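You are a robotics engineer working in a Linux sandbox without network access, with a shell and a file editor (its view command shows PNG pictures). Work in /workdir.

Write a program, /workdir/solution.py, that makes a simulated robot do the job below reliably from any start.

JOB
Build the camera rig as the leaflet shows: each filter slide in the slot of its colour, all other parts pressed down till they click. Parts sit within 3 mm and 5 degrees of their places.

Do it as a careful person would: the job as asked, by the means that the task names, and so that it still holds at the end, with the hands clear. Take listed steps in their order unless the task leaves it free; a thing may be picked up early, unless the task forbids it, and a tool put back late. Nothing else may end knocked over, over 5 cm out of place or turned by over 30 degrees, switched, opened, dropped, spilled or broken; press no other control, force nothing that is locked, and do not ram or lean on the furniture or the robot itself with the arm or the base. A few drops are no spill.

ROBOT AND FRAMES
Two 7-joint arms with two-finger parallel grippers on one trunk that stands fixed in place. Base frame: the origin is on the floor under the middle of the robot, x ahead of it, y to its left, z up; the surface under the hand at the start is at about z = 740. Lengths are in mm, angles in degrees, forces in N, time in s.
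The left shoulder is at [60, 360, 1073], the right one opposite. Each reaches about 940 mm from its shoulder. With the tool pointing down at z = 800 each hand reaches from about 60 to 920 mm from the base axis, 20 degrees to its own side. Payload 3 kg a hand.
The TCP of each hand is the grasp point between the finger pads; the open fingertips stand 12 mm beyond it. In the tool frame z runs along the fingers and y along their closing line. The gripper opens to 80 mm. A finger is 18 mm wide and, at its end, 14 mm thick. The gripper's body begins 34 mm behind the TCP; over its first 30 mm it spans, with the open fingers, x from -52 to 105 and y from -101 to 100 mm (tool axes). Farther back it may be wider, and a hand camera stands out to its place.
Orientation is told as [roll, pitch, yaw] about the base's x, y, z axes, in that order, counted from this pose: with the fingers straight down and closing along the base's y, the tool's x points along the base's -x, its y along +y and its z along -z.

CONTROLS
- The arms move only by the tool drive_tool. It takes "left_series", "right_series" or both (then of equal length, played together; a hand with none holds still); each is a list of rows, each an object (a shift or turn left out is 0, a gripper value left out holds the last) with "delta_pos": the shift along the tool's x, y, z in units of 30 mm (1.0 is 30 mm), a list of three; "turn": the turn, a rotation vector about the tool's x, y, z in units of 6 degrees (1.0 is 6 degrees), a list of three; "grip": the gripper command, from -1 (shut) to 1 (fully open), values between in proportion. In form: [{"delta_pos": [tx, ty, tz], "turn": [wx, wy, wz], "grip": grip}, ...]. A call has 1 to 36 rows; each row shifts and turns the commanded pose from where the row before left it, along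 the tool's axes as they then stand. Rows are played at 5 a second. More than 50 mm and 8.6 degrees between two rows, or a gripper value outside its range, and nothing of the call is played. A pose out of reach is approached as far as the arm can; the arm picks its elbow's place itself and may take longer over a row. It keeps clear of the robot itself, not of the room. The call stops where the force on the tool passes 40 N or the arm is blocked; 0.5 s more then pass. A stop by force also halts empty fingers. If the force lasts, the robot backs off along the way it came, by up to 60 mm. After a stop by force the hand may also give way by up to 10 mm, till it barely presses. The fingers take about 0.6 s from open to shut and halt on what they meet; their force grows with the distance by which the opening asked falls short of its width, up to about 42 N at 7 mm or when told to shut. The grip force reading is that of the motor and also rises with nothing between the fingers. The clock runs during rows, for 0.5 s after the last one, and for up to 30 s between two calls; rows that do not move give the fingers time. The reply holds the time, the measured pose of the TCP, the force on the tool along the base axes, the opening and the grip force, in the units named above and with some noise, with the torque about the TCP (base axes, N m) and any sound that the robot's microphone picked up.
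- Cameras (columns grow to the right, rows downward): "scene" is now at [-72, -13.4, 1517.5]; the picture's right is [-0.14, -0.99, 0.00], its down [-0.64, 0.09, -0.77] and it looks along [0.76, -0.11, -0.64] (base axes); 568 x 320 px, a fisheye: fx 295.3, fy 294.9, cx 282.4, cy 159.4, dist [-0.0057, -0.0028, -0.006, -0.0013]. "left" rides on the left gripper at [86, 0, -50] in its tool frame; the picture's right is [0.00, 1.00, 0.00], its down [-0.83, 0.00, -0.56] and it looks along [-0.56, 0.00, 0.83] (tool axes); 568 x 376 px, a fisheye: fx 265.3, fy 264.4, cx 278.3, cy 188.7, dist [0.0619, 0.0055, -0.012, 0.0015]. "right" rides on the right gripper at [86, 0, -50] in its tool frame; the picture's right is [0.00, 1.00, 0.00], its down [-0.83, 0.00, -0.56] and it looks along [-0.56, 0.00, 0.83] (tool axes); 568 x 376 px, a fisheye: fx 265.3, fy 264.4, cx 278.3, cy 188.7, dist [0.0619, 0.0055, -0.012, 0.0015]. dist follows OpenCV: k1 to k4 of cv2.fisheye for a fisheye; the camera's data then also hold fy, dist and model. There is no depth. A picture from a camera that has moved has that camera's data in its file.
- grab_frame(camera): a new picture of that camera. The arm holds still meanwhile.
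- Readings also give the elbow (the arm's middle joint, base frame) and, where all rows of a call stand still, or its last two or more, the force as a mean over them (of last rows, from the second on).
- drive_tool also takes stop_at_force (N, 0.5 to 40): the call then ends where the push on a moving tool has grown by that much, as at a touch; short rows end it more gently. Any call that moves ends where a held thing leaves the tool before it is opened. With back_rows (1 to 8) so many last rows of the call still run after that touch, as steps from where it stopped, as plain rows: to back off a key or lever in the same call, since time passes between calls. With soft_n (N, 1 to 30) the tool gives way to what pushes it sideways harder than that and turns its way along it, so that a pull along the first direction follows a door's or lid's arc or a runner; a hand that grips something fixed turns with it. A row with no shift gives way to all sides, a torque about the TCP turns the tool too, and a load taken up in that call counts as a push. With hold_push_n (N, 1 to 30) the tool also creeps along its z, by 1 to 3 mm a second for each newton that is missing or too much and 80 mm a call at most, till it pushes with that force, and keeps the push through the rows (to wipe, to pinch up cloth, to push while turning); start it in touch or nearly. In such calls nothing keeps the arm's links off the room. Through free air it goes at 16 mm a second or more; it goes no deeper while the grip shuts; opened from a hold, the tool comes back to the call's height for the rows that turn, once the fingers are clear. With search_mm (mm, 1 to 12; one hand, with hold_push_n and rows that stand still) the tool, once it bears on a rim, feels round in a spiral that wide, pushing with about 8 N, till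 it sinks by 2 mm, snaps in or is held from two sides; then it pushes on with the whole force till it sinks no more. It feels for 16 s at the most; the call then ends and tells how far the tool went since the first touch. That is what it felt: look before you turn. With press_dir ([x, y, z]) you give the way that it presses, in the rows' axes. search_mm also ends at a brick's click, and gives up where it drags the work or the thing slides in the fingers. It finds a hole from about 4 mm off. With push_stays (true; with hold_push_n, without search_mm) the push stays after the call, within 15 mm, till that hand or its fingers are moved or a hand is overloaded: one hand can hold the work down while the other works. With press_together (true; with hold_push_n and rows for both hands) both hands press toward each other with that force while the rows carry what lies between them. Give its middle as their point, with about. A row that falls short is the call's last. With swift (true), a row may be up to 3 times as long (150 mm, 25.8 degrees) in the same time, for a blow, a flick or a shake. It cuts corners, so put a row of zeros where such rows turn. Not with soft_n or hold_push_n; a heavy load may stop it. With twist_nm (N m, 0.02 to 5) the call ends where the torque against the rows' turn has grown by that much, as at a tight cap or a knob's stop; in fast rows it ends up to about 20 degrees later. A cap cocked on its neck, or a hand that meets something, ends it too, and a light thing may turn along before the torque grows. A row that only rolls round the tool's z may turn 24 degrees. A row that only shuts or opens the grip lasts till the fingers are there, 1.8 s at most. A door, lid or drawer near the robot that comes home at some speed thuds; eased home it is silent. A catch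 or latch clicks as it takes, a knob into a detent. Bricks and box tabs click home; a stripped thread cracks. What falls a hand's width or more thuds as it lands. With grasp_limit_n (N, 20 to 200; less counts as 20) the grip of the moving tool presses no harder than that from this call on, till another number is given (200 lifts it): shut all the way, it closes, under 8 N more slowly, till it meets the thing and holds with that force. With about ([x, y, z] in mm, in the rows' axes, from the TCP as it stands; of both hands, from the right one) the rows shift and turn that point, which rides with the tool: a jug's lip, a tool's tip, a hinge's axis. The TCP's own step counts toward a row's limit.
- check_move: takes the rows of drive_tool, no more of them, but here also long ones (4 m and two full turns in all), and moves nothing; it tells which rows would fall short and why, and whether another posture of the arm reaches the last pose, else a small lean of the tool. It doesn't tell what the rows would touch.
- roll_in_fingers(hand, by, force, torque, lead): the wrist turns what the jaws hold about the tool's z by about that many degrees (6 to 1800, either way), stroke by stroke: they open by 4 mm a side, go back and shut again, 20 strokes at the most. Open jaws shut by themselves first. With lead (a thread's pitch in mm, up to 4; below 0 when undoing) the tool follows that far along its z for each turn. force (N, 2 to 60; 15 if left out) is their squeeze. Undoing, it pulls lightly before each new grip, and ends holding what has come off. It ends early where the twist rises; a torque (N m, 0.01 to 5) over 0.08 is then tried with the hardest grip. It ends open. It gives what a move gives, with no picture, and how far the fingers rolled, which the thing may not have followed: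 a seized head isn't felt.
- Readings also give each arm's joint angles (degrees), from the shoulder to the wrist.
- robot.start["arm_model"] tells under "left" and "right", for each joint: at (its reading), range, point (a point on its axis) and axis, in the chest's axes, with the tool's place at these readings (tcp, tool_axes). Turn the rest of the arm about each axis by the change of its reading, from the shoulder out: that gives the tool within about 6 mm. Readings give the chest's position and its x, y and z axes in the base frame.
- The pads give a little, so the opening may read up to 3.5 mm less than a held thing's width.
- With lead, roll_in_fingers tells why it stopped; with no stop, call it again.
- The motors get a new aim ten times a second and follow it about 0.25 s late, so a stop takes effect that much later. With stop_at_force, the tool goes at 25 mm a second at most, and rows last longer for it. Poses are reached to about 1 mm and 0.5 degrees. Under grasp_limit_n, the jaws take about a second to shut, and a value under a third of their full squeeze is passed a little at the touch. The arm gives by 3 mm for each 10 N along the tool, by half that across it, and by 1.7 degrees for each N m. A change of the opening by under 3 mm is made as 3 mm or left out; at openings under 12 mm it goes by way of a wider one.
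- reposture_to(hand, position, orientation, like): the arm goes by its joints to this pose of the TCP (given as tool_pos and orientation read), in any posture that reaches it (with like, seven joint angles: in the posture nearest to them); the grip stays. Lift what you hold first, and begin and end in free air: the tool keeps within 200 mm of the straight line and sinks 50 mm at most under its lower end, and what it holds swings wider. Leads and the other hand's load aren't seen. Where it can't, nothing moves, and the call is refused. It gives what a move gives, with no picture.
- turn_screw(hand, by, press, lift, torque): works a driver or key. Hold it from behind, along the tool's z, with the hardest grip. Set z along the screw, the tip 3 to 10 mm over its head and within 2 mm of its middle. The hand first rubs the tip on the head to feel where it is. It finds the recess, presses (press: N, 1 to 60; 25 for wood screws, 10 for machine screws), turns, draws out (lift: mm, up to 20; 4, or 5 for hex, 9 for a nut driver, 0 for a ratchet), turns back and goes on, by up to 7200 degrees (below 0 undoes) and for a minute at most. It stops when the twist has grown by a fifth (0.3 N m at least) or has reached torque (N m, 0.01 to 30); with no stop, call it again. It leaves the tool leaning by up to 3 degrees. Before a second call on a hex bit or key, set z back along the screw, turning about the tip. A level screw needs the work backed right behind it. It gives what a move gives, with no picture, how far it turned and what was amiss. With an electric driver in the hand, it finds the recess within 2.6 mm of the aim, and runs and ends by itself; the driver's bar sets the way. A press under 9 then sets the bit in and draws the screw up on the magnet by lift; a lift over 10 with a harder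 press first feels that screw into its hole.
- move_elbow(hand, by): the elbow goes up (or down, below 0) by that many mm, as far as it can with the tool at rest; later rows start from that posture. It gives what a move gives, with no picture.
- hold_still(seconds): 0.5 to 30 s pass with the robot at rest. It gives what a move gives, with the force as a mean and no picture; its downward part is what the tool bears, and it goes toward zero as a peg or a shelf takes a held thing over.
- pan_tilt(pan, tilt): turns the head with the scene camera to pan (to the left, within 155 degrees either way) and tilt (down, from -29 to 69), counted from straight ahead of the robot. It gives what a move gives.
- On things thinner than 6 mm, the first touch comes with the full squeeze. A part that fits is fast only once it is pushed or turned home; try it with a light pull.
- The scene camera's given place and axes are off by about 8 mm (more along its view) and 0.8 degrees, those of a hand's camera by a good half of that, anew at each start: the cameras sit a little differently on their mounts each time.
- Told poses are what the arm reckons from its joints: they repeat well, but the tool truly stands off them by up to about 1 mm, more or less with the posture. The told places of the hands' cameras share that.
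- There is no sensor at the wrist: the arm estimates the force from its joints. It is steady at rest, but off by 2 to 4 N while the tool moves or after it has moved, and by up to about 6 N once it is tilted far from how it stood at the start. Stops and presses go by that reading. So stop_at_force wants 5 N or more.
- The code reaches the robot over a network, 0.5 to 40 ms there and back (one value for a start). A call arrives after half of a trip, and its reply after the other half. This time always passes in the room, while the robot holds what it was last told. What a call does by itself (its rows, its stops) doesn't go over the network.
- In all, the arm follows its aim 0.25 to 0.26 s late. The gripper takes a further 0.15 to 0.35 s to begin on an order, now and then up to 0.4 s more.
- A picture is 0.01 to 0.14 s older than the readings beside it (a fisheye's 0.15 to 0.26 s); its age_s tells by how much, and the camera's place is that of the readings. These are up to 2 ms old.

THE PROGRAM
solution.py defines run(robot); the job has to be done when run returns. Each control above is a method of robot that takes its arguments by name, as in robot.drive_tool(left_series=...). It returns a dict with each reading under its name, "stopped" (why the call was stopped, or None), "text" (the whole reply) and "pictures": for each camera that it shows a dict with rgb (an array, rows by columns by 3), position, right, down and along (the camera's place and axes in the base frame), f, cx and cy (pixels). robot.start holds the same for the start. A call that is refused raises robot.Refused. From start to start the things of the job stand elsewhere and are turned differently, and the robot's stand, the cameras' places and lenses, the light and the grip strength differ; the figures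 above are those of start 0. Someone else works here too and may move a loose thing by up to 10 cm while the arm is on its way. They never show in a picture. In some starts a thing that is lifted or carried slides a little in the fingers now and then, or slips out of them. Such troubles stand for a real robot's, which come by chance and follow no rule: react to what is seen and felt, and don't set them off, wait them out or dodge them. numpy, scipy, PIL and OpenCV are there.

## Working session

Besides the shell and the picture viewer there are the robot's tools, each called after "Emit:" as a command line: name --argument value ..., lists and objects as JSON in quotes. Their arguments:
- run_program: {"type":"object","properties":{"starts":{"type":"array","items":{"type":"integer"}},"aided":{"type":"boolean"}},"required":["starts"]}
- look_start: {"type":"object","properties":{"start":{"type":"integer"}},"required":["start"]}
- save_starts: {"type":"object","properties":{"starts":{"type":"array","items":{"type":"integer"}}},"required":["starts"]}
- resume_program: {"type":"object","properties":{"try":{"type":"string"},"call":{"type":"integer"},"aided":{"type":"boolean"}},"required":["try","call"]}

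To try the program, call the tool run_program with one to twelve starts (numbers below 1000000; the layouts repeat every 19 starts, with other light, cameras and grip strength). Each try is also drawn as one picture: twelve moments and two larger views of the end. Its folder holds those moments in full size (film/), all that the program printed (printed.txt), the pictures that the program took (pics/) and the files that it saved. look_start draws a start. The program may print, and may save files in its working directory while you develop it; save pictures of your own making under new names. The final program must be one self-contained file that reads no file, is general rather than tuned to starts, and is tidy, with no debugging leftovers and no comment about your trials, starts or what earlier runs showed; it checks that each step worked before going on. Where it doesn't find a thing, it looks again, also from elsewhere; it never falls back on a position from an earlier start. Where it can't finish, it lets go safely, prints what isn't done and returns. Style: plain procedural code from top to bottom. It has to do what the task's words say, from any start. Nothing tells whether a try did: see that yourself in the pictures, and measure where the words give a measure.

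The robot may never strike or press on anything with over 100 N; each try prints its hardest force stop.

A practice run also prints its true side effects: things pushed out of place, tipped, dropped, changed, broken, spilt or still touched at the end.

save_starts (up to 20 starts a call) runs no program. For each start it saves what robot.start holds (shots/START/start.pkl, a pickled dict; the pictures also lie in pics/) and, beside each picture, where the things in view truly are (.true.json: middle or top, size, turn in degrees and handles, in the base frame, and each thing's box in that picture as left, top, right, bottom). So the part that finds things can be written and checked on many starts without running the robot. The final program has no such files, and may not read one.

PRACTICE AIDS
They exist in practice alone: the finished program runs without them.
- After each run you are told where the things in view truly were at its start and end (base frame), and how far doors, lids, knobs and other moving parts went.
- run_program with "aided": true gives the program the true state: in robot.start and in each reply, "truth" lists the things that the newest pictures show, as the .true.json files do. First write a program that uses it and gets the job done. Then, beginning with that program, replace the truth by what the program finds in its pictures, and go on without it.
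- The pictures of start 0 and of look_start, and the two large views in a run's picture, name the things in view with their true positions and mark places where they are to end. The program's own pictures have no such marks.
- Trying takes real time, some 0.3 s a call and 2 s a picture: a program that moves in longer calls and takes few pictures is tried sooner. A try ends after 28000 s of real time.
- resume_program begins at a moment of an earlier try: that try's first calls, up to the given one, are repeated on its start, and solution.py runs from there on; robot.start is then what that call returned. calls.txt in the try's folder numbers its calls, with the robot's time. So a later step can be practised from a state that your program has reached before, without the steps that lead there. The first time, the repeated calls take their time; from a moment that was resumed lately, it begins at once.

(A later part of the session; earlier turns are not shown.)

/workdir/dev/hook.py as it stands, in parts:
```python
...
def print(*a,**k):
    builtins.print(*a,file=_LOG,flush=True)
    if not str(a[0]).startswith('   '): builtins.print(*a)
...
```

```bash
cd /workdir && cat src/e_vision.py src/b_solids.py; cat dev/hook.py dev/mk.sh; ls dev
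```

```text
# ---------------------------------------------------------------- pictures

def project(view, points):
    """Pixels of points in a fisheye view."""
    local = (points - view.frame[:3, 3]) @ view.frame[:3, :3]
    side = np.hypot(local[..., 0], local[..., 1]) + 1e-9
    angle = np.arctan2(side, local[..., 2])
    bent = angle * np.polyval(view.bend, np.minimum(angle, 1.3) ** 2)
    return local[..., :2] * (bent / side)[..., None] * view.focal + view.centre


def rays_of(view, pixels):
    flat = (pixels - view.centre) / view.focal
    angle = bent = np.linalg.norm(flat, axis=-1, keepdims=True) + 1e-9
    for _ in range(5):
        angle = bent / np.polyval(view.bend, angle ** 2)
    return np.concatenate([flat / bent * np.sin(angle), np.cos(angle)], -1) @ view.frame[:3, :3].T


def sample(image, pixels):
    """Values of an image at a two-dimensional array of pixels; zero outside it."""
    return cv2.remap(image, pixels.astype(np.float32), None, cv2.INTER_LINEAR)


def looks_of(colours):
    """How dark, orange, blue and green colours are; all about zero for the bare table."""
    level = colours.mean(-1, keepdims=True)
    hues = colours @ np.array([[0.71, -0.71, -0.41], [0, 0, 0.82], [-0.71, 0.71, -0.41]]) / (level + 0.15)
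    return np.concatenate([np.clip((0.78 - level) / 0.42, 0, 1), np.clip((hues - 0.1) / 0.25, 0, 1.4)],
                          -1).astype(np.float32)


def lighting(rgb, valid):
    """The colour that the lit table has across a picture: a smooth fit to its bright pixels."""
    down, right = np.indices(valid.shape) / 250 - np.reshape(valid.shape, (2, 1, 1)) / 500
    terms = np.dstack([np.ones(valid.shape), down, right, down ** 2, down * right, right ** 2])
    pixels, basis = rgb[valid][::11], terms[valid][::11]
    level = np.log(pixels.min(1) + 1)
    weights = np.r_[np.percentile(level, 82), np.zeros(5)]
    for _ in range(3):
        lit = np.abs(level - basis @ weights - 0.02) < 0.15
        weights = np.linalg.solve(basis[lit].T @ basis[lit] + np.diag([1e-3] + [40] * 5), basis[lit].T @ level[lit])
    return (np.exp(terms @ weights)[..., None] * np.median(pixels[lit] / np.exp(basis[lit] @ weights)[:, None], 0))


def robot_mask(view, hand, shape):
    """Pixels that show the grippers or the other arm."""
    rays = rays_of(view, np.indices((shape[1] // 4, shape[0] // 4)).T.reshape(-1, 2) * 4 + 1.5)
    eye = view.frame[:3, 3]
    grippers = [(gripper_of(round(width_of(one)), False), tool_of(one)) for one in HANDS]
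    hidden = np.isfinite(render(grippers, eye, rays)[0])
    centres = balls_of(OTHER[hand], joints_of(OTHER[hand]))[:ARM_BALLS] - eye
    ahead = np.maximum(rays @ centres.T, 0)
    hidden |= ((centres ** 2).sum(1) - ahead ** 2 < RADII[:ARM_BALLS] ** 2).any(1)
    hidden = cv2.dilate(hidden.reshape(shape[0] // 4, -1).astype(np.uint8), np.ones((3, 3)))
    return cv2.resize(hidden, shape[::-1], interpolation=cv2.INTER_NEAREST) > 0


def view_of(picture, hand):
    """A picture with its camera's pose, scaled so that the lit table is about 1 in each colour."""
    rgb = np.asarray(picture["rgb"], np.float32)
    axes = np.array([picture["right"], picture["down"], picture["along"]]).T
    view = Record(hand=hand, told=pose(carry(tool_of(hand), LENS), Rotation.from_matrix(axes).as_matrix()),
                  focal=np.array([picture["f"], picture["fy"]]), centre=np.array([picture["cx"], picture["cy"]]),
                  bend=np.r_[picture["dist"][::-1], 1])
    remount(view)
    rows, columns = np.indices(rgb.shape[:2])
    valid = np.hypot(columns - view.centre[0], rows - view.centre[1]) < 1.08 * view.focal[0]
    valid[:2] = valid[-2:] = valid[:, :2] = valid[:, -2:] = False
    valid &= ~robot_mask(view, hand, rgb.shape[:2])
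    view.valid = valid.astype(np.float32)
    view.plain = cv2.GaussianBlur(np.float32(rgb / np.maximum(lighting(rgb, valid), 20)), (0, 0), 0.7)
    retone(view)
    return view


def retone(view):
    """Corrects a view's colours by its camera's tone."""
    view.smooth = view.plain ** WORLD.tones[view.hand]
    view.looks = looks_of(view.smooth) * view.valid[..., None]


def remount(view):
    """Corrects a view's pose by how its camera sits on the hand."""
    offset = WORLD.mounts[view.hand]
    view.frame = view.told @ pose(offset[:3], turn(offset[3:]))


def look(hand):
    return view_of(WORLD.robot.grab_frame(camera=hand)["pictures"][hand], hand)


def render(scene, origin, rays):
    """Depth and colour along rays into a list of (model, pose); the table's colour where none is met."""
    depth, colour = np.full(len(rays), np.inf), np.ones((len(rays), 3))
    for model, frame in scene:
        hit, paint = cast(model, frame, origin, rays)
        nearer = hit < depth
        depth[nearer], colour[nearer] = hit[nearer], paint[nearer]
    return depth, colour


def visible_edges(model, frame, view, scene):
    """Points on the edges that the view should show, with the colour step across each."""
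    eye, rotation = view.frame[:3, 3], frame[:3, :3]
    sight = unit(model.core - carry(inverse(frame), eye))
    facing = (model.sides * sight[:, None]).sum(2) < 0
    shown = facing & ~model.buried
    kept = np.flatnonzero(shown.any(1))
    first = shown[kept].argmax(1)
    near, far = model.sides[kept, first], model.sides[kept, 1 - first]
    crease, outline = shown[kept].all(1), ~facing[kept].all(1)
    across = unit(np.cross(model.along[kept], sight[kept]))
    across *= np.sign((across * (far - near * (far * near).sum(1, keepdims=True))).sum(1, keepdims=True))
    points = carry(frame, model.core[kept] + model.radius[kept] * np.where(outline[:, None], across, unit(near + far)))
    across, owner = across @ rotation.T, model.owner[kept]
    distance = np.linalg.norm(points - eye, axis=1)
    rays = unit(points + 0.001 * distance[:, None] * across - eye)
    depth, beyond = cast(model, frame, eye, rays, owner)
    other_depth, other_colour = render(scene, eye, rays)
    beyond = np.where((other_depth <= depth)[:, None], other_colour, beyond)
    own = model.colours[model.first[owner]]
    inside = shade(own, near @ rotation[2])
    beyond = np.where(crease[:, None], shade(own, far @ rotation[2]), beyond)
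    contrast = np.linalg.norm(beyond - inside, axis=1) / np.linalg.norm(beyond + inside, axis=1)
    pixels = project(view, points)
    tangent = project(view, points + model.along[kept] @ rotation.T) - pixels
    normal = unit(tangent[:, ::-1] * [1, -1])
    normal *= np.sign((normal * (project(view, points + across) - pixels)).sum(1, keepdims=True))
    good = (np.minimum(depth, other_depth) > distance - 1.0) & (contrast > 0.11) & (points[:, 2] > WORLD.table - 3)
    if good.any():
        good &= sample(view.valid, pixels[None])[0] > 0.99
    weight = np.minimum(contrast / 0.45, 1) * np.minimum(np.linalg.norm(tangent, axis=1) / 1.2, 1)
    return Record(points=points[good], pixels=pixels[good], normal=normal[good],
                  step=unit(beyond - inside)[good], weight=weight[good], contrast=contrast[good])


def edge_peaks(view, edges, reach):
    """Along each edge's normal, how strongly and exactly where the picture steps as expected."""
    steps = np.arange(-reach - 2, reach + 3)
    profile = sample(view.smooth, edges.pixels[:, None] + steps[:, None] * edges.normal[:, None])
    level = np.linalg.norm(profile[:, 1:-1], axis=2)[:, 1:-1] + 0.25
    slope = ((profile[:, 2:] - profile[:, :-2]) * edges.step[:, None]).sum(2)
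    before, here, after = slope[:, :-2], slope[:, 1:-1], slope[:, 2:]
    strength = np.clip(here / level / (0.45 * edges.contrast[:, None]) - 0.2, 0, 1) * (here >= before) * (here > after)
    fraction = 0.5 * (after - before) / np.maximum(2 * here - before - after, 1e-6)
    return strength, steps[2:-2] + np.clip(fraction, -0.5, 0.5)


def edge_motion(view, edges, pivot):
    """Pixels that each edge moves along its normal for each mm and degree about the pivot."""
    shift = np.stack([((project(view, edges.points + 0.1 * axis) - edges.pixels) * edges.normal).sum(1) / 0.1
                      for axis in (X, Y, Z)], 1)
    return np.hstack([shift, np.radians(np.cross(edges.points - pivot, shift))])


def nearest_peak(strength, place, shift, width):
    """For each edge, the offset to its best peak near the shift and how well that one fits."""
    offset = place - shift[:, None]
    quality = strength / (1 + (offset / width) ** 2) ** 2
    best = quality.argmax(1)
    rows = np.arange(len(best))
    return offset[rows, best], quality[rows, best]


def edge_terms(model, frame, view, scene, pivot, reach):
    """For the edges in a view: peaks, motion with the thing, motion with the camera, and weights."""
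    edges = visible_edges(model, frame, view, scene)
    if not len(edges.points):
        return [np.zeros((0, n)) for n in (2 * reach + 1, 2 * reach + 1, 6, 6)] + [np.zeros(0)]
    with_camera = -edge_motion(view, edges, view.frame[:3, 3]) @ np.kron(np.eye(2), view.frame[:3, :3])
    return [*edge_peaks(view, edges, reach), edge_motion(view, edges, pivot), with_camera, edges.weight]


def leeway(shift, twist, axes=np.eye(3)):
    """Columns of the errors to be expected in a pose, along and about these axes."""
    return np.kron(np.eye(2), axes) * np.r_[shift, twist]


def best_step(strength, place, motion, weight, errors):
    """Among random steps within the leeway, the one that brings most edges near to peaks."""
    reach = strength.shape[1] // 2
    field = (strength[:, None] / (1 + ((np.arange(-reach, reach + 1)[:, None] - place[:, None]) / 2) ** 2)).max(2)
    field = np.pad(field * weight[:, None], ((0, 0), (1, 1)))
    best = np.zeros((1, 6))
    for scale in (1, 0.4, 0.15):
        trials = np.vstack([best, best[RANDOM.integers(len(best), size=600)] + scale * RANDOM.normal(size=(600, 6))])
        shifts = np.clip(np.rint(trials @ errors.T @ motion.T).astype(int) + reach + 1, 0, 2 * reach + 2)
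        score = field[np.arange(len(field)), shifts].sum(1) - 0.3 * (trials ** 2).sum(1)
        best = trials[np.argsort(-score)[:6]]
    return errors @ best[0]


def fit(thing, frame, views, errors, pivot=None):
    """The pose near a given one that puts a thing's edges on those in the views, and the share found."""
    if not views:
        return frame, 0.0
    scene, prior, total = others(thing), np.linalg.inv(errors @ errors.T), np.zeros(6)
    pivot = carry(frame, thing.model.middle) if pivot is None else pivot
    for reach, widths in ((18, (2.5, 2)), (6, (2, 1.5, 1.2)), (4, (1, 1))):
        terms = [edge_terms(thing.model, frame, view, scene, pivot + total[:3], reach) for view in views]
        strength, place, motion, _, weight = map(np.concatenate, zip(*terms))
        if weight.sum() < 12:
            return frame, 0.0
        step = best_step(strength, place, motion, weight, errors) if reach > 10 else np.zeros(6)
        for width in np.repeat(widths, 3):
            offset, quality = nearest_peak(strength, place, motion @ step, width)
            pull = motion.T * quality * weight * 0.5
            step += np.linalg.solve(pull @ motion + prior, pull @ offset - prior @ (total + step))
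        frame, total = nudge(frame, step, pivot + total[:3]), total + step
    return frame, quality @ weight / weight.sum()


def calibrate(things, views, errors, stages):
    """Finds how the cameras sit on the hands together with the poses of things, each within its errors."""
    prior = block_diag(*[np.linalg.inv(one @ one.T) for one in errors])
    total = np.zeros(len(prior))
    for reach, width in stages:
        normal, pulls = prior.copy(), -prior @ total
        for (index, thing), view in itertools.product(enumerate(things, 2), views):
            strength, place, motion, with_camera, weight = edge_terms(
                thing.model, thing.frame, view, others(thing), middle_of(thing), reach)
            shift = np.zeros(len(weight))
            if reach > 10 and weight.sum() > 30:
                shift = motion @ best_step(strength, place, motion, weight, leeway([6, 6, 6], [0.5, 0.5, 1]))
            offset, quality = nearest_peak(strength, place, shift, width)
            columns = np.r_[np.arange(6) + 6 * HANDS.index(view.hand), np.arange(6) + 6 * index]
            motion = np.c_[with_camera, motion]
            pull = motion.T * quality * weight * 0.2
            normal[np.ix_(columns, columns)] += pull @ motion
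            pulls[columns] += pull @ (offset + shift)
        steps = np.linalg.solve(normal, pulls).reshape(-1, 6)
        total += steps.ravel()
        for hand, step in zip(HANDS, steps):
            WORLD.mounts[hand] = WORLD.mounts[hand] + step
        for thing, step in zip(things, steps[2:]):
            thing.frame = nudge(thing.frame, step, middle_of(thing))
        for view in views:
            remount(view)


# ---------------------------------------------------------------- solid models

# Colours of upturned faces, relative to the table's.
BLACK, GREY, LIGHT_GREY = (.22, .22, .23), (.4, .41, .45), (.53, .56, .6)
SILVER, PAPER, WOOD = (1.05, 1.07, 1.1), (1.0, 1.0, 1.0), (.66, .45, .32)
RED, GREEN, ORANGE, BLUE, NAVY = (.9, .26, .25), (.35, .85, .45), (1.2, .68, .32), (.4, .65, 1.2), (.18, .24, .36)


def loft(near, far, colour, radius=0.0):
    """The convex solid between two polygons, its edges rounded by the radius."""
    near, far, n = np.array(near, float), np.array(far, float), len(near)
    corners = np.vstack([near, far])
    normals = np.vstack([np.cross(np.roll(near, -1, 0) - near, far - near),
                         np.cross(near[1] - near[0], near[2] - near[1]),
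                         np.cross(far[1] - far[0], far[2] - far[1])])
    anchors = np.vstack([near, near[:1], far[:1]])
    normals = unit(normals) * np.sign(((anchors - corners.mean(0)) * normals).sum(1))[:, None]
    edges = []
    for i in range(n):
        j = (i + 1) % n
        edges += [(i, j, i, n), (n + i, n + j, i, n + 1), (j, n + j, i, j)]
    return Record(corners=corners, normals=normals, offsets=(normals * anchors).sum(1),
                  edges=edges, colour=colour, radius=radius)


def box(x0, x1, half, z0, z1, colour, radius=0.0, y=0.0):
    """A box that reaches by half to either side of y."""
    outline = [(x0, y - half), (x1, y - half), (x1, y + half), (x0, y + half)]
    return [loft([(*p, z0) for p in outline], [(*p, z1) for p in outline], colour, radius)]


def rim(x0, x1, half, z0, z1, wall, colour):
    """Four walls round a pocket."""
    return (box(x0, x0 + wall, half, z0, z1, colour) + box(x1 - wall, x1, half, z0, z1, colour)
            + box(x0 + wall, x1 - wall, wall / 2, z0, z1, colour, y=half - wall / 2)
            + box(x0 + wall, x1 - wall, wall / 2, z0, z1, colour, y=wall / 2 - half))


def window(x0, x1, half, z0, z1, side, low, high, colour):
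    """An upright frame with bars of these widths."""
    return (box(x0, x1, half, z0, z0 + low, colour) + box(x0, x1, half, z1 - high, z1, colour)
            + box(x0, x1, side / 2, z0 + low, z1 - high, colour, y=half - side / 2)
            + box(x0, x1, side / 2, z0 + low, z1 - high, colour, y=side / 2 - half))


def rod(axis, start, end, middle, size, colour, sides=12, radius=0.0):
    """A round bar along an axis; middle holds its two other coordinates."""
    angles = np.arange(sides) * 2 * np.pi / sides
    ring = middle + size * 2 / (1 + np.cos(np.pi / sides)) * np.c_[np.cos(angles), np.sin(angles)]
    return [loft(np.insert(ring, axis, start, 1), np.insert(ring, axis, end, 1), colour, radius)]


def hood(x0, x1, back, front, wall, colour):
    """Four flaring walls between two rectangles, each given as (half, bottom, top)."""
    def outline(x, half, z0, z1, inset):
        half, z0, z1 = half - inset, z0 + inset, z1 - inset
        return np.array([(x, -half, z0), (x, half, z0), (x, half, z1), (x, -half, z1)])

    ends = [(outline(x, *size, 0), outline(x, *size, wall)) for x, size in ((x0, back), (x1, front))]
    return [loft(*[[out[i - 1], out[i], inn[i], inn[i - 1]] for out, inn in ends], colour)
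            for i in range(4)]


def placed(solids, frame):
    """The solids moved to a pose."""
    return [loft(*np.split(carry(frame, s.corners), 2), s.colour, s.radius) for s in solids]


def gap(model, points):
    """Distance (a lower bound, negative inside) from points to each solid of a model."""
    return np.maximum.reduceat(points @ model.normals.T - model.offsets, model.first, axis=-1)


def model_of(solids, spacing=3.0):
    """The solids' planes, with sample points along their edges and over their skin."""
    counts = [len(s.normals) for s in solids]
    corners = np.vstack([s.corners for s in solids])
    middle = (corners.min(0) + corners.max(0)) / 2
    model = Record(
        solids=solids, corners=corners, middle=middle, size=np.linalg.norm(corners - middle, axis=1).max(),
        normals=np.vstack([s.normals for s in solids]), offsets=np.hstack([s.offsets for s in solids]),
        first=np.cumsum([0] + counts[:-1]), colours=np.repeat([s.colour for s in solids], counts, axis=0))
    rows, skin = [], []
    for index, solid in enumerate(solids):
        for i, j, one, two in solid.edges:
            a, b = solid.corners[i], solid.corners[j]
            length = np.linalg.norm(b - a)
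            free = length - 2 * min(solid.radius + 0.5, length / 2)
            n = max(1, round(free / spacing))
            for share in 0.5 + (np.arange(n) - (n - 1) / 2) * free / n / length if length > 1 else ():
                rows.append([*(a + (b - a) * share), *(b - a) / length, *solid.normals[one],
                             *solid.normals[two], solid.radius, index])
        low, high = solid.corners.min(0), solid.corners.max(0)
        axes = [np.linspace(l, h, int((h - l) / spacing / 2.5) + 2) for l, h in zip(low, high)]
        grid = np.stack(np.meshgrid(*axes), -1).reshape(-1, 3)
        depth = (grid @ solid.normals.T - solid.offsets).max(1)
        points = np.vstack([solid.corners, grid[(depth < 0.01) & (depth > -spacing)],
                            *[row[:3] for row in rows if row[13] == index]])
        core = np.clip(points, low + solid.radius, high - solid.radius)
        skin.append(core + (points - core) / np.maximum(np.linalg.norm(points - core, axis=1, keepdims=True)
                                                        / (solid.radius + 1e-9), 1))
    rows = np.array(rows)
    edge, model.along, model.sides = rows[:, :3], rows[:, 3:6], rows[:, 6:12].reshape(-1, 2, 3)
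    model.radius, model.owner = rows[:, 12:13], rows[:, 13].astype(int)
    one, two = model.sides[:, 0], model.sides[:, 1]
    cosine = (one * two).sum(1, keepdims=True)
    model.core = edge - model.radius * (one + two) / (1 + cosine)
    probes = np.stack([edge + 0.05 * a - 0.3 * unit(b - cosine * a) for a, b in ((one, two), (two, one))], 1)
    model.buried = gap(model, probes).min(-1) < 0
    skin = np.vstack(skin)
    model.skin = skin[np.unique(np.round(skin / spacing / 1.5), axis=0, return_index=True)[1]]
    return model


def cast(model, frame, origin, rays, skip=None):
    """Depth and colour where rays first meet a placed model; skip names a solid for each ray."""
    depth, colour = np.full(len(rays), np.inf), np.zeros((len(rays), 3))
    origin, local = carry(inverse(frame), origin), rays @ frame[:3, :3]
    ahead = local @ (model.middle - origin)
    near = np.flatnonzero((np.sum((model.middle - origin) ** 2) - ahead ** 2 < model.size ** 2)
                          & (ahead > -model.size))
    if len(near):
        slope = (model.normals @ local[near].T + 1e-9).astype(np.float32)
        reach = (model.offsets - model.normals @ origin).astype(np.float32)[:, None] / slope
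        entries, exits = np.where(slope < 0, reach, -np.inf), np.where(slope < 0, np.inf, reach)
        entry = np.maximum.reduceat(entries, model.first)
        entry[(entry > np.minimum.reduceat(exits, model.first)) | (entry < 0)] = np.inf
        if skip is not None:
            entry[skip[near], np.arange(len(near))] = np.inf
        depth[near] = first = entry.min(0)
        own = np.arange(len(slope))[:, None] >= model.first[entry.argmin(0)]
        face = (own & (entries == first)).argmax(0)
        colour[near] = shade(model.colours[face], model.normals[face] @ frame[2, :3])
    return depth, colour


def shade(colours, upward):
    return colours * np.maximum(0.56 + 0.44 * upward[:, None], 0.4)


# ---- development hooks
import pickle, time, sys, traceback
np.set_printoptions(precision=1,suppress=True,linewidth=200)
WASHELD=set(); IMS=[]; TRUTH={}; NCALL=[0]; VIEWS=[]
def _note(r):
    for t in r.get('truth') or []:
        o=TRUTH.get(t['name']); TRUTH[t['name']]=t
        mine=[NAMES[p.name] for p in WORLD.held.values() if p]
        if o and 'yaw' in t and t['name'] not in mine and t['name'] not in WASHELD and (np.linalg.norm(np.subtract(o['centre'],t['centre']))>2.5 or abs(o['yaw']-t['yaw'])%358>2):
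            print('   #%d MOVED'%NCALL[0],t['name'],o['centre'],o['yaw'],o['tilt'],'->',t['centre'],t['yaw'],t['tilt'])
        if t['name'] not in mine: WASHELD.discard(t['name'])
_call=call
def call(method,**a):
    NCALL[0]+=1
    if NCALL[0]>1500: raise RuntimeError('too many calls')
    WASHELD.update(NAMES[p.name] for p in WORLD.held.values() if p)
    try: r=_call(method,**a); s=WORLD.state
    except WORLD.robot.Refused as e:
        print('   #%d REFUSED'%NCALL[0],e,a['hand'],joints_of(a['hand']),'->',np.array(a['like']),'other',joints_of(OTHER[a['hand']])); raise
    except Setback:
        print('   #%d t%.0f LOST in %s'%(NCALL[0],WORLD.state['clock'],method),[tool_of(h)[:3,3] for h in HANDS],[l for l in WORLD.state['text'].split('\n') if 'heard' in l]); raise
    if method=='reposture_to' and np.abs(joints_of(a['hand'])-a['like']).max()>8: print('   #%d POSTURE'%NCALL[0],joints_of(a['hand']),np.array(a['like']))
    opts={k:v for k,v in a.items() if not k.endswith('series') and k not in('position','orientation','like','hand','press_dir')}
    hand=a.get('hand') or ('left' if 'left_series' in a else 'right')
    rows=a.get(hand+'_series',[{}])
    snd=[l for l in s['text'].split('\n') if not l.startswith(('left_','right_','clock','chest','head','truth')) and 'joints allow' not in l]
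    if opts or r or 'grip' in rows[0] or 'heard' in s['text'] or (len(rows)==3 and rows[1:]==[{},{}] and 'turn' not in rows[0]):
        print('   #%d t%.0f %s %s %s %s pos %s F %s T %s w %.1f g %.0f | %s'%(NCALL[0],s['clock'],hand,method,opts,'grip' if 'grip' in rows[0] else '',np.array(s[hand+'_tool_pos']),np.array(s[hand+'_contact_force']),np.array(s[hand+'_torque'])*100,s[hand+'_grip_width'],s[hand+'_grasp_force'],' '.join(snd).split('; the commanded')[0][:260]))
    return r
def look(hand):
    NCALL[0]+=1
    r=WORLD.robot.grab_frame(camera=hand); _note(r)
    v=view_of(r['pictures'][hand],hand); v.n=NCALL[0]
    return v
def _err(t,f=None):
    f=t.frame if f is None else f
    if f is None or NAMES[t.name] not in TRUTH: return ''
    tr=TRUTH[NAMES[t.name]]
    return 'err %s tilt %s'%(carry(f,t.model.middle if t.name!='stand' else np.array([0,0,24.5]))-tr['centre'],tr['tilt'])
_fit=fit; LAST=[]
def fit(*a,**k):
    LAST.append(_fit(*a,**k)); return LAST[-1]
def _snap(view,things,text):
    im=overlay(view,things,1).copy(); cv2.putText(im,'%d %s'%(view.n,text),(5,368),0,0.6,(255,255,0),2)
    IMS[:]=[i for i in IMS if i[0]!=view.n]+[(view.n,im)]
_track=track
def track(thing,views,*a):
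    f0=thing.frame; LAST.clear(); r=_track(thing,views,*a); f=thing.frame
    W='W'+'+'.join('%.0f'%visible_edges(thing.model,f,v,others(thing)).weight.sum() for v in views)
    print('   #%d track %s %s %s d %s %s %s'%(views[-1].n,''.join(v.hand[0] for v in views),thing.name,'/'.join('%.2f'%s for _,s in LAST)+' '+W,carry(f,thing.model.middle)-carry(f0,thing.model.middle),turn_of(f[:3,:3]@f0[:3,:3].T),_err(thing,f)))
    for v in views: _snap(v,[thing],thing.name)
    return r
_calibrate=calibrate
def calibrate(things,views,*a):
    m=dict(WORLD.mounts); _calibrate(things,views,*a)
    print('   calib',*[t.name+' '+_err(t) for t in things],*[WORLD.mounts[h]-m[h] for h in HANDS])
    if len(things)>1:
        for v in views: _snap(v,things,'both')
_likeness=likeness; LK=[]
def likeness(thing,frames,*a):
    r=_likeness(thing,frames,*a)
    if len(a)==1: LK.append(r[0].item()+LAST[-1][1])
    return r
_press=press
def press(hand,part,home,slack):
    r=_press(hand,part,home,slack); print('   press',part.name,r,'height %.1f'%(tool_of(hand)[2,3]-home[2,3])); return r
_sits=sits
def sits(part,views):
    r=_sits(part,views); print('off',part.name,r,inverse(WORLD.stand.frame)@part.frame[:,3]); return r
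_find=find
def find(thing,views,places,*a):
    LK.clear(); r=_find(thing,views,places,*a); WORLD.scores=sorted(LK,reverse=True)
    if r and thing.fallen:
        for v in views[-2:]: _snap(v,[thing],'fallen '+thing.name)
    print('   #%d find %s %s %s %d places %s %s'%(NCALL[0],thing.name,r,'/'.join('%.2f'%x for x in WORLD.scores[:3]),len(places),middle_of(thing) if r else '',_err(thing) if r else '')); return r
_route=route
def route(part,picks):
    r=_route(part,picks)
    d=lambda h:'%s %s o%d c%.1f'%(h.hand,h.grasp.tool[:3,3].round(),h.opening,h.cost)
    print('   route',part.name,len(picks),*(['cost %.1f'%r.cost,d(r.pick),'->',d(r.next),'tilt %.0f'%np.degrees(np.arccos(-r.next.grasp.tool[2,2].clip(-1,1)))] if r else ['NONE'])); return r
def _named(f):
    def g(part,*a):
        print('   #%d t%.0f >> %s %s'%(NCALL[0],WORLD.state['clock'],f.__name__,part.name)); return f(part,*a)
    return g
for _n in 'pick_up put_down draw_near fetch hand_over set_in locate'.split(): globals()[_n]=_named(globals()[_n])
_run=run
import builtins
_LOG=open('log.txt','w')
def print(*a,**k):
    builtins.print(*a,file=_LOG,flush=True)
    if not str(a[0]).startswith('   '): builtins.print(*a)
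def run(robot):
    try: _run(robot)
    except BaseException: print(traceback.format_exc()[-900:])
    print('clock',WORLD.state['clock'],'calls',NCALL[0],'cpu',time.process_time())
    for k in range(0,len(IMS),12): sheet([i for _,i in IMS[k:k+12]],3,'sheet%d.jpg'%(k//12))
cd /workdir; cat src/*.py dev/common.py dev/hook.py $@ > solution.py; python3 -m py_compile solution.py
a.png
a1.png
a2.png
alt
b.png
ba.pkl
ba.py
c.png
cam.py
common.py
dims.py
ed.py
exp1.py
exp2.py
exp3.py
exp4.py
fit_battery.png
fit_blue.png
fit_camera.png
fit_handle.png
fit_holder.png
fit_matte.png
fit_monitor.png
fit_orange.png
fit_stand.png
hook.py
kin0.py
lay.py
leafA.jpg
leafB.jpg
load.py
m0.png
m1.png
maps.png
matte.jpg
mk.sh
mont.py
mv.py
ortho.py
presses.py
replay.py
res1.py
sift_ba.py
supports.py
t1.py
t2.py
t3.py
t4.py
t5.py
tab.py
tcol.py
tflip.py
tflip2.py
tleaf.py
tmap.py
tplan.py
truefit.pkl
tsurvey.py
```

```bash
cd /workdir && sed -n 585,602p runs/028_start127/calls.txt | cut -c1-420; head -c 1500 runs/028_start127/printed.txt; ls runs/028_start127/film; cat /tmp/show.py
```

```text
585 857.7 s drive_tool
586 857.7 s grab_frame
587 859.2 s drive_tool
588 859.2 s grab_frame
589 861.6 s drive_tool
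590 863.3 s drive_tool
591 864.8 s drive_tool
592 866.1 s drive_tool
593 867.6 s drive_tool
594 869.4 s reposture_to
595 871.1 s reposture_to
596 871.1 s grab_frame
597 873.0 s reposture_to
598 875.2 s reposture_to
599 877.1 s reposture_to
600 878.8 s reposture_to
601 880.7 s reposture_to
602 881.8 s drive_tool
the camera has left the fingers; trying again
the blue slide has left the fingers; trying again
the handle has left the fingers; trying again
the handle is not to be seen; trying again
the handle is not to be seen; trying again
the handle is not to be seen; trying again
the handle is not to be seen; trying again
the handle is not to be seen; trying again
the handle is not to be seen; trying again
the handle is not to be seen; trying again
the handle is not to be seen; trying again
the handle is not to be seen; trying again
the handle is not to be seen; trying again
the handle is not to be seen; trying again
the handle is not to be seen; trying again
the handle is not to be seen; trying again
the handle is not to be seen; trying again
the handle is not to be seen; trying again
the handle is not to be seen; trying again
the handle is not to be seen; trying again
the handle is not to be seen; trying again
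the handle is not to be seen; trying again
the handle is not to be seen; trying again
the handle is not to be seen; trying again
the handle is not to be seen; trying again
the handle is not to be seen; trying again
the handle is not to be seen; trying again
the handle is not to be seen; trying again
the handle is not to be seen; trying again
the handle is not to be seen; trying again
Not built in: handle, monitor
00_0s.png
01_143s.png
02_392s.png
03_913s.png
04_1383s.png
05_2099s.png
06_2857s.png
07_3695s.png
08_4539s.png
09_5577s.png
10_6851s.png
11_8317s.png
import sys,os,cv2,numpy as np
r=sys.argv[1]; want=list(map(int,sys.argv[2:]))
p='/workdir/runs/%s/'%r
g=[int(l.split()[0]) for l in open(p+'calls.txt') if 'grab_frame' in l]
pics=sorted((f for f in os.listdir(p+'pics') if f.endswith('png') and not f.startswith('000')),key=lambda f:int(f.split("_")[0]))
m=dict(zip(g,pics))
im=[cv2.putText(cv2.imread(p+'pics/'+m[n]),'%d %s'%(n,m[n][4:-4]),(5,368),0,0.6,(0,255,255),2) for n in want]
while len(im)%3: im.append(im[0]*0)
cv2.imwrite('/tmp/show.jpg',np.vstack([np.hstack(im[i:i+3]) for i in range(0,len(im),3)]))
```

View /workdir/runs/028_start127/film.png

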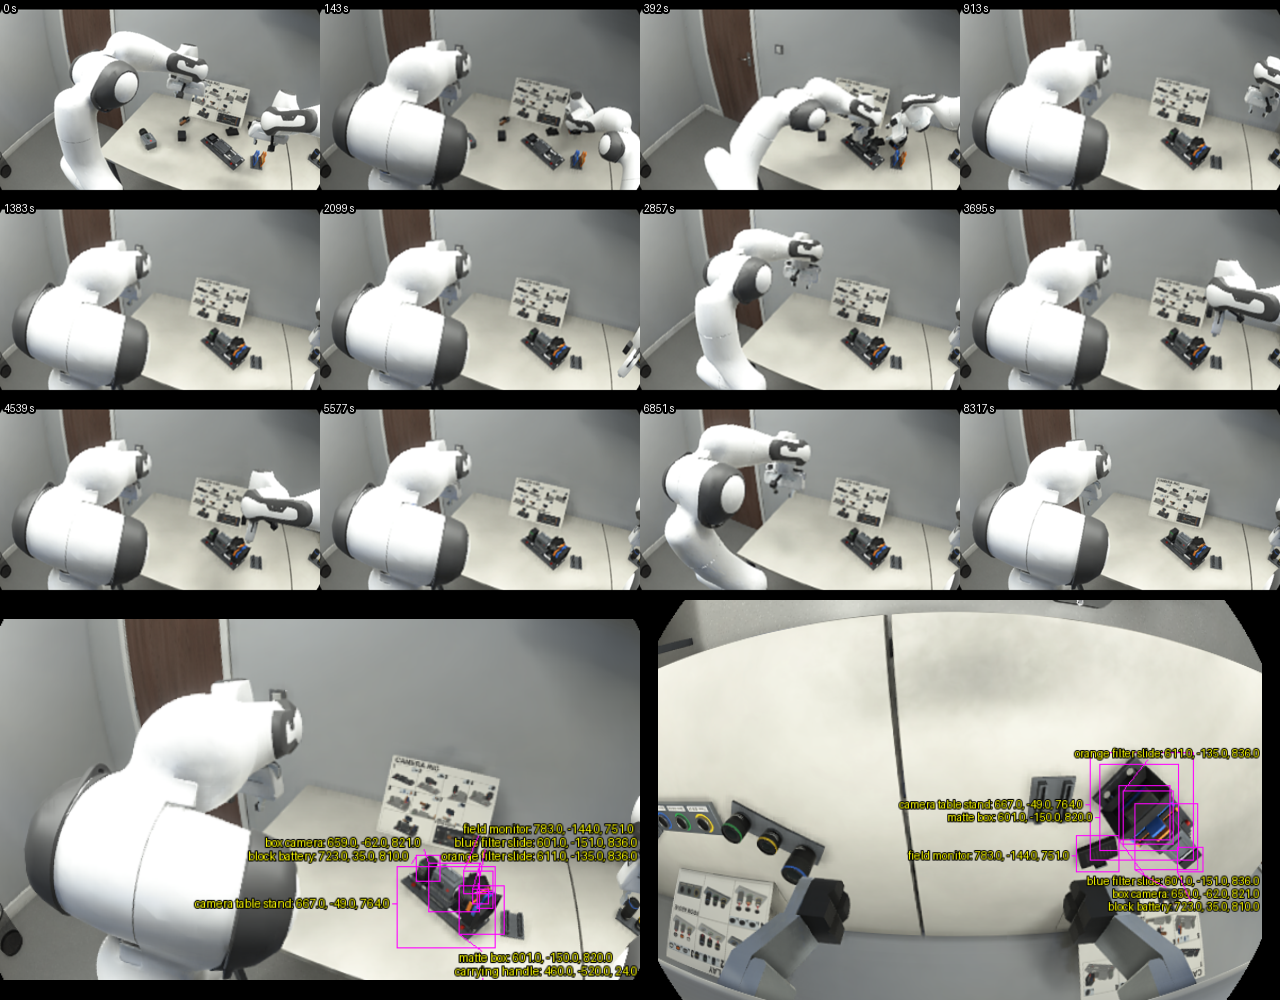

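```bash
cd /workdir && cat > solution.py <<'EOF'
def run(robot):
    s = robot.start
    print({k: v for k, v in s.items() if k.startswith(("right_", "clock"))})
    print(s["text"][-400:])
    for k in range(2):
        for camera in ("right", "left", "scene"):
            r = robot.grab_frame(camera=camera)
            print(camera, [(t["name"], t.get("centre")) for t in r.get("truth", []) if "handle" in t["name"]])
        robot.hold_still(seconds=2)
EOF
```

```text
(no output)
```

Emit:
resume_program --try "028_start127" --call 597 --aided true

```text
start 127: the program ran to its end; ended at 878 s after 8 calls; force stops 0; side effects: rig handle is still touched; picture: runs/029_start127/film.png
truly, at the start (base frame, mm): camera table stand middle [667.0, -49.0, 764.0], turned -124.0 degrees; orange filter slide middle [638.0, -313.0, 794.0], turned -87.0 degrees; blue filter slide middle [636.0, -265.0, 794.0], turned -87.0 degrees; box camera middle [562.0, 426.0, 768.0], turned 53.0 degrees; block battery middle [685.0, 232.0, 758.0], turned 23.0 degrees; matte box middle [953.0, -269.0, 767.0], turned 12.0 degrees; carrying handle middle [839.0, 270.0, 756.0], turned -24.0 degrees; field monitor middle [869.0, -93.0, 751.0], turned -64.0 degrees; slotted holder middle [637.0, -289.0, 750.0], turned -87.0 degrees
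truly, at the end (base frame, mm): camera table stand middle [667.0, -49.0, 764.0], turned -123.0 degrees; box camera middle [659.0, -62.0, 821.0], turned -123.0 degrees; block battery middle [723.0, 35.0, 810.0], turned 56.0 degrees; matte box middle [601.0, -150.0, 820.0], turned -123.0 degrees; carrying handle middle [541.0, 109.0, 978.0], turned -52.0 degrees
{'clock': 873.0, 'right_tool_pos': [521.4, 100.0, 972.4], 'right_orientation': [86.7, -4.1, -7.0], 'right_contact_force': [-0.5, -2.1, 3.2], 'right_torque': [-0.16, 0.01, -0.03], 'right_grip_width': 55.7, 'right_grasp_force': 32.2, 'right_joint angles': [2.2, 26.1, 33.5, 123.1, 118.4, 55.7, -72.4], 'right_elbow': [259.1, -307.0, 1327.0]}
ght_orientation: [86.7, -4.1, -7.0]
right_contact_force: [-0.5, -2.1, 3.2]
right_torque: [-0.16, 0.01, -0.03]
right_grip_width: 55.7
right_grasp_force: 32.2
right_joint angles: [2.2, 26.1, 33.5, 123.1, 118.4, 55.7, -72.4]
right_elbow: [259.1, -307.0, 1327.0]
chest position: [0.2, 0.2, 1072.9]
chest axes: [[1.0, 0.0, -0.0001], [0.0, 1.0, -0.0001], [0.0001, 0.0001, 1.0]]
head pan, tilt: [24.5, 32.8]
right [('carrying handle', [541.0, 109.0, 978.0])]
left [('carrying handle', [540.0, 110.0, 978.0])]
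scene [('carrying handle', [540.0, 110.0, 978.0])]
right [('carrying handle', [541.0, 109.0, 978.0])]
left [('carrying handle', [541.0, 109.0, 978.0])]
scene [('carrying handle', [541.0, 109.0, 978.0])]
```

Emit:
resume_program --try "028_start127" --call 598 --aided true

```text
start 127: the program ran to its end; ended at 880 s after 8 calls; force stops 0; side effects: rig handle is still touched; picture: runs/030_start127/film.png
truly, at the start (base frame, mm): camera table stand middle [667.0, -49.0, 764.0], turned -124.0 degrees; orange filter slide middle [638.0, -313.0, 794.0], turned -87.0 degrees; blue filter slide middle [636.0, -265.0, 794.0], turned -87.0 degrees; box camera middle [562.0, 426.0, 768.0], turned 53.0 degrees; block battery middle [685.0, 232.0, 758.0], turned 23.0 degrees; matte box middle [953.0, -269.0, 767.0], turned 12.0 degrees; carrying handle middle [839.0, 270.0, 756.0], turned -24.0 degrees; field monitor middle [869.0, -93.0, 751.0], turned -64.0 degrees; slotted holder middle [637.0, -289.0, 750.0], turned -87.0 degrees
truly, at the end (base frame, mm): camera table stand middle [667.0, -49.0, 764.0], turned -123.0 degrees; orange filter slide middle [611.0, -135.0, 836.0], turned -123.0 degrees; blue filter slide middle [601.0, -151.0, 836.0], turned -123.0 degrees; box camera middle [659.0, -62.0, 821.0], turned -123.0 degrees; block battery middle [723.0, 35.0, 810.0], turned 56.0 degrees; matte box middle [601.0, -150.0, 820.0], turned -123.0 degrees; carrying handle middle [449.0, 59.0, 1019.0], turned 26.0 degrees
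{'clock': 874.9, 'right_tool_pos': [453.6, 44.2, 1001.9], 'right_orientation': [66.1, -61.7, 52.9], 'right_contact_force': [0.8, -0.4, 1.5], 'right_torque': [0.02, 0.06, 0.03], 'right_grip_width': 55.7, 'right_grasp_force': 32.2, 'right_joint angles': [11.4, 19.5, 15.3, 120.7, 75.0, 81.6, -112.5], 'right_elbow': [233.1, -303.0, 1344.0]}
4.2, 1001.9]
right_orientation: [66.1, -61.7, 52.9]
right_contact_force: [0.8, -0.4, 1.5]
right_torque: [0.02, 0.06, 0.03]
right_grip_width: 55.7
right_grasp_force: 32.2
right_joint angles: [11.4, 19.5, 15.3, 120.7, 75.0, 81.6, -112.5]
right_elbow: [233.1, -303.0, 1344.0]
chest position: [0.1, 0.1, 1072.9]
chest axes: [[1.0, 0.0, 0.0], [0.0, 1.0, 0.0], [0.0, 0.0, 1.0]]
head pan, tilt: [24.5, 32.8]
right [('carrying handle', [449.0, 59.0, 1018.0])]
left [('carrying handle', [449.0, 59.0, 1018.0])]
scene [('carrying handle', [449.0, 59.0, 1018.0])]
right [('carrying handle', [449.0, 59.0, 1019.0])]
left [('carrying handle', [449.0, 59.0, 1019.0])]
scene [('carrying handle', [449.0, 59.0, 1019.0])]
```

Emit:
resume_program --try "028_start127" --call 599 --aided true

```text
start 127: the program ran to its end; ended at 882 s after 8 calls; force stops 0; side effects: rig handle is still touched; picture: runs/031_start127/film.png
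truly, at the start (base frame, mm): camera table stand middle [667.0, -49.0, 764.0], turned -124.0 degrees; orange filter slide middle [638.0, -313.0, 794.0], turned -87.0 degrees; blue filter slide middle [636.0, -265.0, 794.0], turned -87.0 degrees; box camera middle [562.0, 426.0, 768.0], turned 53.0 degrees; block battery middle [685.0, 232.0, 758.0], turned 23.0 degrees; matte box middle [953.0, -269.0, 767.0], turned 12.0 degrees; carrying handle middle [839.0, 270.0, 756.0], turned -24.0 degrees; field monitor middle [869.0, -93.0, 751.0], turned -64.0 degrees; slotted holder middle [637.0, -289.0, 750.0], turned -87.0 degrees
truly, at the end (base frame, mm): camera table stand middle [667.0, -49.0, 764.0], turned -123.0 degrees; orange filter slide middle [611.0, -135.0, 836.0], turned -123.0 degrees; blue filter slide middle [601.0, -151.0, 836.0], turned -123.0 degrees; box camera middle [659.0, -62.0, 821.0], turned -123.0 degrees; block battery middle [723.0, 35.0, 810.0], turned 56.0 degrees; matte box middle [601.0, -150.0, 820.0], turned -123.0 degrees; carrying handle middle [512.0, -190.0, 1085.0], turned -25.0 degrees; field monitor middle [783.0, -144.0, 751.0], turned -64.0 degrees; slotted holder middle [639.0, -289.0, 750.0], turned -87.0 degrees
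{'clock': 876.7, 'right_tool_pos': [506.3, -211.0, 1083.0], 'right_orientation': [36.8, -27.2, 46.5], 'right_contact_force': [-1.1, -0.3, 1.2], 'right_torque': [0.09, -0.19, -0.11], 'right_grip_width': 55.7, 'right_grasp_force': 32.2, 'right_joint angles': [-22.2, -9.3, 24.0, 130.4, 48.1, 77.7, -73.9], 'right_elbow': [94.1, -338.0, 1397.0]}
.0]
right_orientation: [36.8, -27.2, 46.5]
right_contact_force: [-1.1, -0.3, 1.2]
right_torque: [0.09, -0.19, -0.11]
right_grip_width: 55.7
right_grasp_force: 32.2
right_joint angles: [-22.2, -9.3, 24.0, 130.4, 48.1, 77.7, -73.9]
right_elbow: [94.1, -338.0, 1397.0]
chest position: [0.1, 0.1, 1072.9]
chest axes: [[1.0, -0.0001, 0.0], [0.0001, 1.0, 0.0], [0.0, 0.0, 1.0]]
head pan, tilt: [24.5, 32.8]
right [('carrying handle', [512.0, -190.0, 1086.0])]
left [('carrying handle', [512.0, -190.0, 1086.0])]
scene [('carrying handle', [512.0, -190.0, 1086.0])]
right [('carrying handle', [512.0, -190.0, 1085.0])]
left [('carrying handle', [512.0, -190.0, 1085.0])]
scene [('carrying handle', [512.0, -190.0, 1085.0])]
```

Emit:
resume_program --try "028_start127" --call 600 --aided true

```text
start 127: the program ran to its end; ended at 883 s after 8 calls; force stops 0; side effects: rig handle is still touched; picture: runs/032_start127/film.png
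truly, at the start (base frame, mm): camera table stand middle [667.0, -49.0, 764.0], turned -124.0 degrees; orange filter slide middle [638.0, -313.0, 794.0], turned -87.0 degrees; blue filter slide middle [636.0, -265.0, 794.0], turned -87.0 degrees; box camera middle [562.0, 426.0, 768.0], turned 53.0 degrees; block battery middle [685.0, 232.0, 758.0], turned 23.0 degrees; matte box middle [953.0, -269.0, 767.0], turned 12.0 degrees; carrying handle middle [839.0, 270.0, 756.0], turned -24.0 degrees; field monitor middle [869.0, -93.0, 751.0], turned -64.0 degrees; slotted holder middle [637.0, -289.0, 750.0], turned -87.0 degrees
truly, at the end (base frame, mm): camera table stand middle [667.0, -49.0, 764.0], turned -123.0 degrees; orange filter slide middle [611.0, -135.0, 836.0], turned -123.0 degrees; blue filter slide middle [601.0, -151.0, 836.0], turned -123.0 degrees; box camera middle [659.0, -62.0, 821.0], turned -123.0 degrees; block battery middle [723.0, 35.0, 810.0], turned 56.0 degrees; matte box middle [601.0, -150.0, 820.0], turned -123.0 degrees; carrying handle middle [448.0, -463.0, 1109.0], turned -90.0 degrees; field monitor middle [783.0, -144.0, 751.0], turned -64.0 degrees
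{'clock': 878.3, 'right_tool_pos': [430.3, -468.4, 1121.0], 'right_orientation': [0.0, -0.2, 0.2], 'right_contact_force': [0.1, 0.0, -2.5], 'right_torque': [0.12, 0.07, -0.04], 'right_grip_width': 55.7, 'right_grasp_force': 32.2, 'right_joint angles': [-59.0, -38.8, 35.6, 140.6, 22.5, 73.7, -36.6], 'right_elbow': [26.1, -210.0, 1361.0]}

right_orientation: [0.0, -0.2, 0.2]
right_contact_force: [0.1, 0.0, -2.5]
right_torque: [0.12, 0.07, -0.04]
right_grip_width: 55.7
right_grasp_force: 32.2
right_joint angles: [-59.0, -38.8, 35.6, 140.6, 22.5, 73.7, -36.6]
right_elbow: [26.1, -210.0, 1361.0]
chest position: [0.1, 0.1, 1072.9]
chest axes: [[1.0, -0.0001, 0.0], [0.0001, 1.0, 0.0001], [0.0, -0.0001, 1.0]]
head pan, tilt: [24.5, 32.8]
right [('carrying handle', [448.0, -464.0, 1110.0])]
left [('carrying handle', [448.0, -464.0, 1110.0])]
scene [('carrying handle', [448.0, -464.0, 1110.0])]
right [('carrying handle', [448.0, -463.0, 1109.0])]
left [('carrying handle', [448.0, -463.0, 1109.0])]
scene [('carrying handle', [448.0, -463.0, 1109.0])]
```

Emit:
resume_program --try "028_start127" --call 601 --aided true

```text
start 127: the program ran to its end; ended at 885 s after 8 calls; force stops 0; side effects: rig handle is still touched; picture: runs/033_start127/film.png
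truly, at the start (base frame, mm): camera table stand middle [667.0, -49.0, 764.0], turned -124.0 degrees; orange filter slide middle [638.0, -313.0, 794.0], turned -87.0 degrees; blue filter slide middle [636.0, -265.0, 794.0], turned -87.0 degrees; box camera middle [562.0, 426.0, 768.0], turned 53.0 degrees; block battery middle [685.0, 232.0, 758.0], turned 23.0 degrees; matte box middle [953.0, -269.0, 767.0], turned 12.0 degrees; carrying handle middle [839.0, 270.0, 756.0], turned -24.0 degrees; field monitor middle [869.0, -93.0, 751.0], turned -64.0 degrees; slotted holder middle [637.0, -289.0, 750.0], turned -87.0 degrees
truly, at the end (base frame, mm): camera table stand middle [667.0, -49.0, 764.0], turned -123.0 degrees; orange filter slide middle [611.0, -135.0, 836.0], turned -123.0 degrees; blue filter slide middle [601.0, -151.0, 836.0], turned -123.0 degrees; box camera middle [659.0, -62.0, 821.0], turned -123.0 degrees; block battery middle [723.0, 35.0, 810.0], turned 56.0 degrees; matte box middle [601.0, -150.0, 820.0], turned -123.0 degrees; carrying handle middle [448.0, -463.0, 1109.0], turned -90.0 degrees; field monitor middle [783.0, -144.0, 751.0], turned -64.0 degrees
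{'clock': 880.4, 'right_tool_pos': [430.0, -468.4, 1120.7], 'right_orientation': [0.0, -0.2, 0.3], 'right_contact_force': [-0.4, 0.5, -1.8], 'right_torque': [0.19, 0.06, -0.06], 'right_grip_width': 55.7, 'right_grasp_force': 32.2, 'right_joint angles': [-59.0, -38.8, 35.6, 140.6, 22.5, 73.7, -36.7], 'right_elbow': [26.1, -210.0, 1361.0]}
right_orientation: [0.0, -0.2, 0.3]
right_contact_force: [-0.4, 0.5, -1.8]
right_torque: [0.19, 0.06, -0.06]
right_grip_width: 55.7
right_grasp_force: 32.2
right_joint angles: [-59.0, -38.8, 35.6, 140.6, 22.5, 73.7, -36.7]
right_elbow: [26.1, -210.0, 1361.0]
chest position: [0.2, 0.1, 1072.9]
chest axes: [[1.0, -0.0002, 0.0], [0.0002, 1.0, -0.0001], [0.0, 0.0001, 1.0]]
head pan, tilt: [24.5, 32.8]
right [('carrying handle', [448.0, -464.0, 1109.0])]
left [('carrying handle', [448.0, -463.0, 1109.0])]
scene [('carrying handle', [448.0, -463.0, 1109.0])]
right [('carrying handle', [448.0, -463.0, 1109.0])]
left [('carrying handle', [448.0, -463.0, 1109.0])]
scene [('carrying handle', [448.0, -463.0, 1109.0])]
```

```bash
cd /workdir && cat > solution.py <<'EOF'
def run(robot):
    s = robot.start
    print("STOPPED:", s["stopped"])
    print([l for l in s["text"].splitlines() if not l.startswith(("left_", "right_", "chest", "head", "truth"))])
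    print({k: v for k, v in s.items() if k.endswith(("tool_pos", "grip_width", "grasp_force", "clock"))})
    for camera in ("right", "left"):
        r = robot.grab_frame(camera=camera)
        print(camera, [(t["name"], t.get("centre")) for t in r.get("truth", []) if "handle" in t["name"]])
EOF
sed -n 596,640p runs/028_start127/calls.txt | tr '\n' ';'
```

```text
596 871.1 s grab_frame;597 873.0 s reposture_to;598 875.2 s reposture_to;599 877.1 s reposture_to;600 878.8 s reposture_to;601 880.7 s reposture_to;602 881.8 s drive_tool;603 881.8 s grab_frame;604 883.8 s reposture_to;605 885.6 s reposture_to;606 886.8 s drive_tool;607 886.8 s grab_frame;608 890.2 s reposture_to;609 891.6 s reposture_to;610 892.7 s drive_tool;611 892.7 s grab_frame;612 895.1 s reposture_to;613 896.2 s drive_tool;614 896.2 s grab_frame;615 897.4 s reposture_to;616 898.5 s drive_tool;617 898.5 s grab_frame;618 900.3 s reposture_to;619 901.9 s reposture_to;620 903.0 s drive_tool;621 903.0 s grab_frame;622 904.8 s reposture_to;623 906.5 s reposture_to;624 908.4 s reposture_to;625 910.1 s drive_tool;626 911.2 s drive_tool;627 911.2 s grab_frame;628 912.8 s reposture_to;629 914.3 s reposture_to;630 915.4 s drive_tool;631 915.4 s grab_frame;632 916.6 s reposture_to;633 917.7 s drive_tool;634 917.7 s grab_frame;635 919.5 s reposture_to;636 921.1 s reposture_to;637 922.2 s drive_tool;638 922.2 s grab_frame;639 929.0 s reposture_to;640 930.7 s reposture_to;
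```

Emit:
resume_program --try "028_start127" --call 598 --aided true

```text
start 127: the program ran to its end; ended at 875 s after 2 calls; force stops 0; side effects: rig handle is still touched; picture: runs/034_start127/film.png
truly, at the start (base frame, mm): camera table stand middle [667.0, -49.0, 764.0], turned -124.0 degrees; orange filter slide middle [638.0, -313.0, 794.0], turned -87.0 degrees; blue filter slide middle [636.0, -265.0, 794.0], turned -87.0 degrees; box camera middle [562.0, 426.0, 768.0], turned 53.0 degrees; block battery middle [685.0, 232.0, 758.0], turned 23.0 degrees; matte box middle [953.0, -269.0, 767.0], turned 12.0 degrees; carrying handle middle [839.0, 270.0, 756.0], turned -24.0 degrees; field monitor middle [869.0, -93.0, 751.0], turned -64.0 degrees; slotted holder middle [637.0, -289.0, 750.0], turned -87.0 degrees
truly, at the end (base frame, mm): camera table stand middle [667.0, -49.0, 764.0], turned -123.0 degrees; orange filter slide middle [611.0, -135.0, 836.0], turned -123.0 degrees; blue filter slide middle [601.0, -151.0, 836.0], turned -123.0 degrees; box camera middle [659.0, -62.0, 821.0], turned -123.0 degrees; block battery middle [723.0, 35.0, 810.0], turned 56.0 degrees; matte box middle [601.0, -150.0, 820.0], turned -123.0 degrees; carrying handle middle [449.0, 59.0, 1018.0], turned 26.0 degrees
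STOPPED: None
['clock: 874.9']
{'clock': 874.9, 'left_tool_pos': [430.1, 467.9, 1120.4], 'left_grip_width': 70.6, 'left_grasp_force': 0.2, 'right_tool_pos': [453.6, 44.2, 1001.9], 'right_grip_width': 55.7, 'right_grasp_force': 32.2}
right [('carrying handle', [449.0, 59.0, 1018.0])]
left [('carrying handle', [449.0, 59.0, 1018.0])]
```

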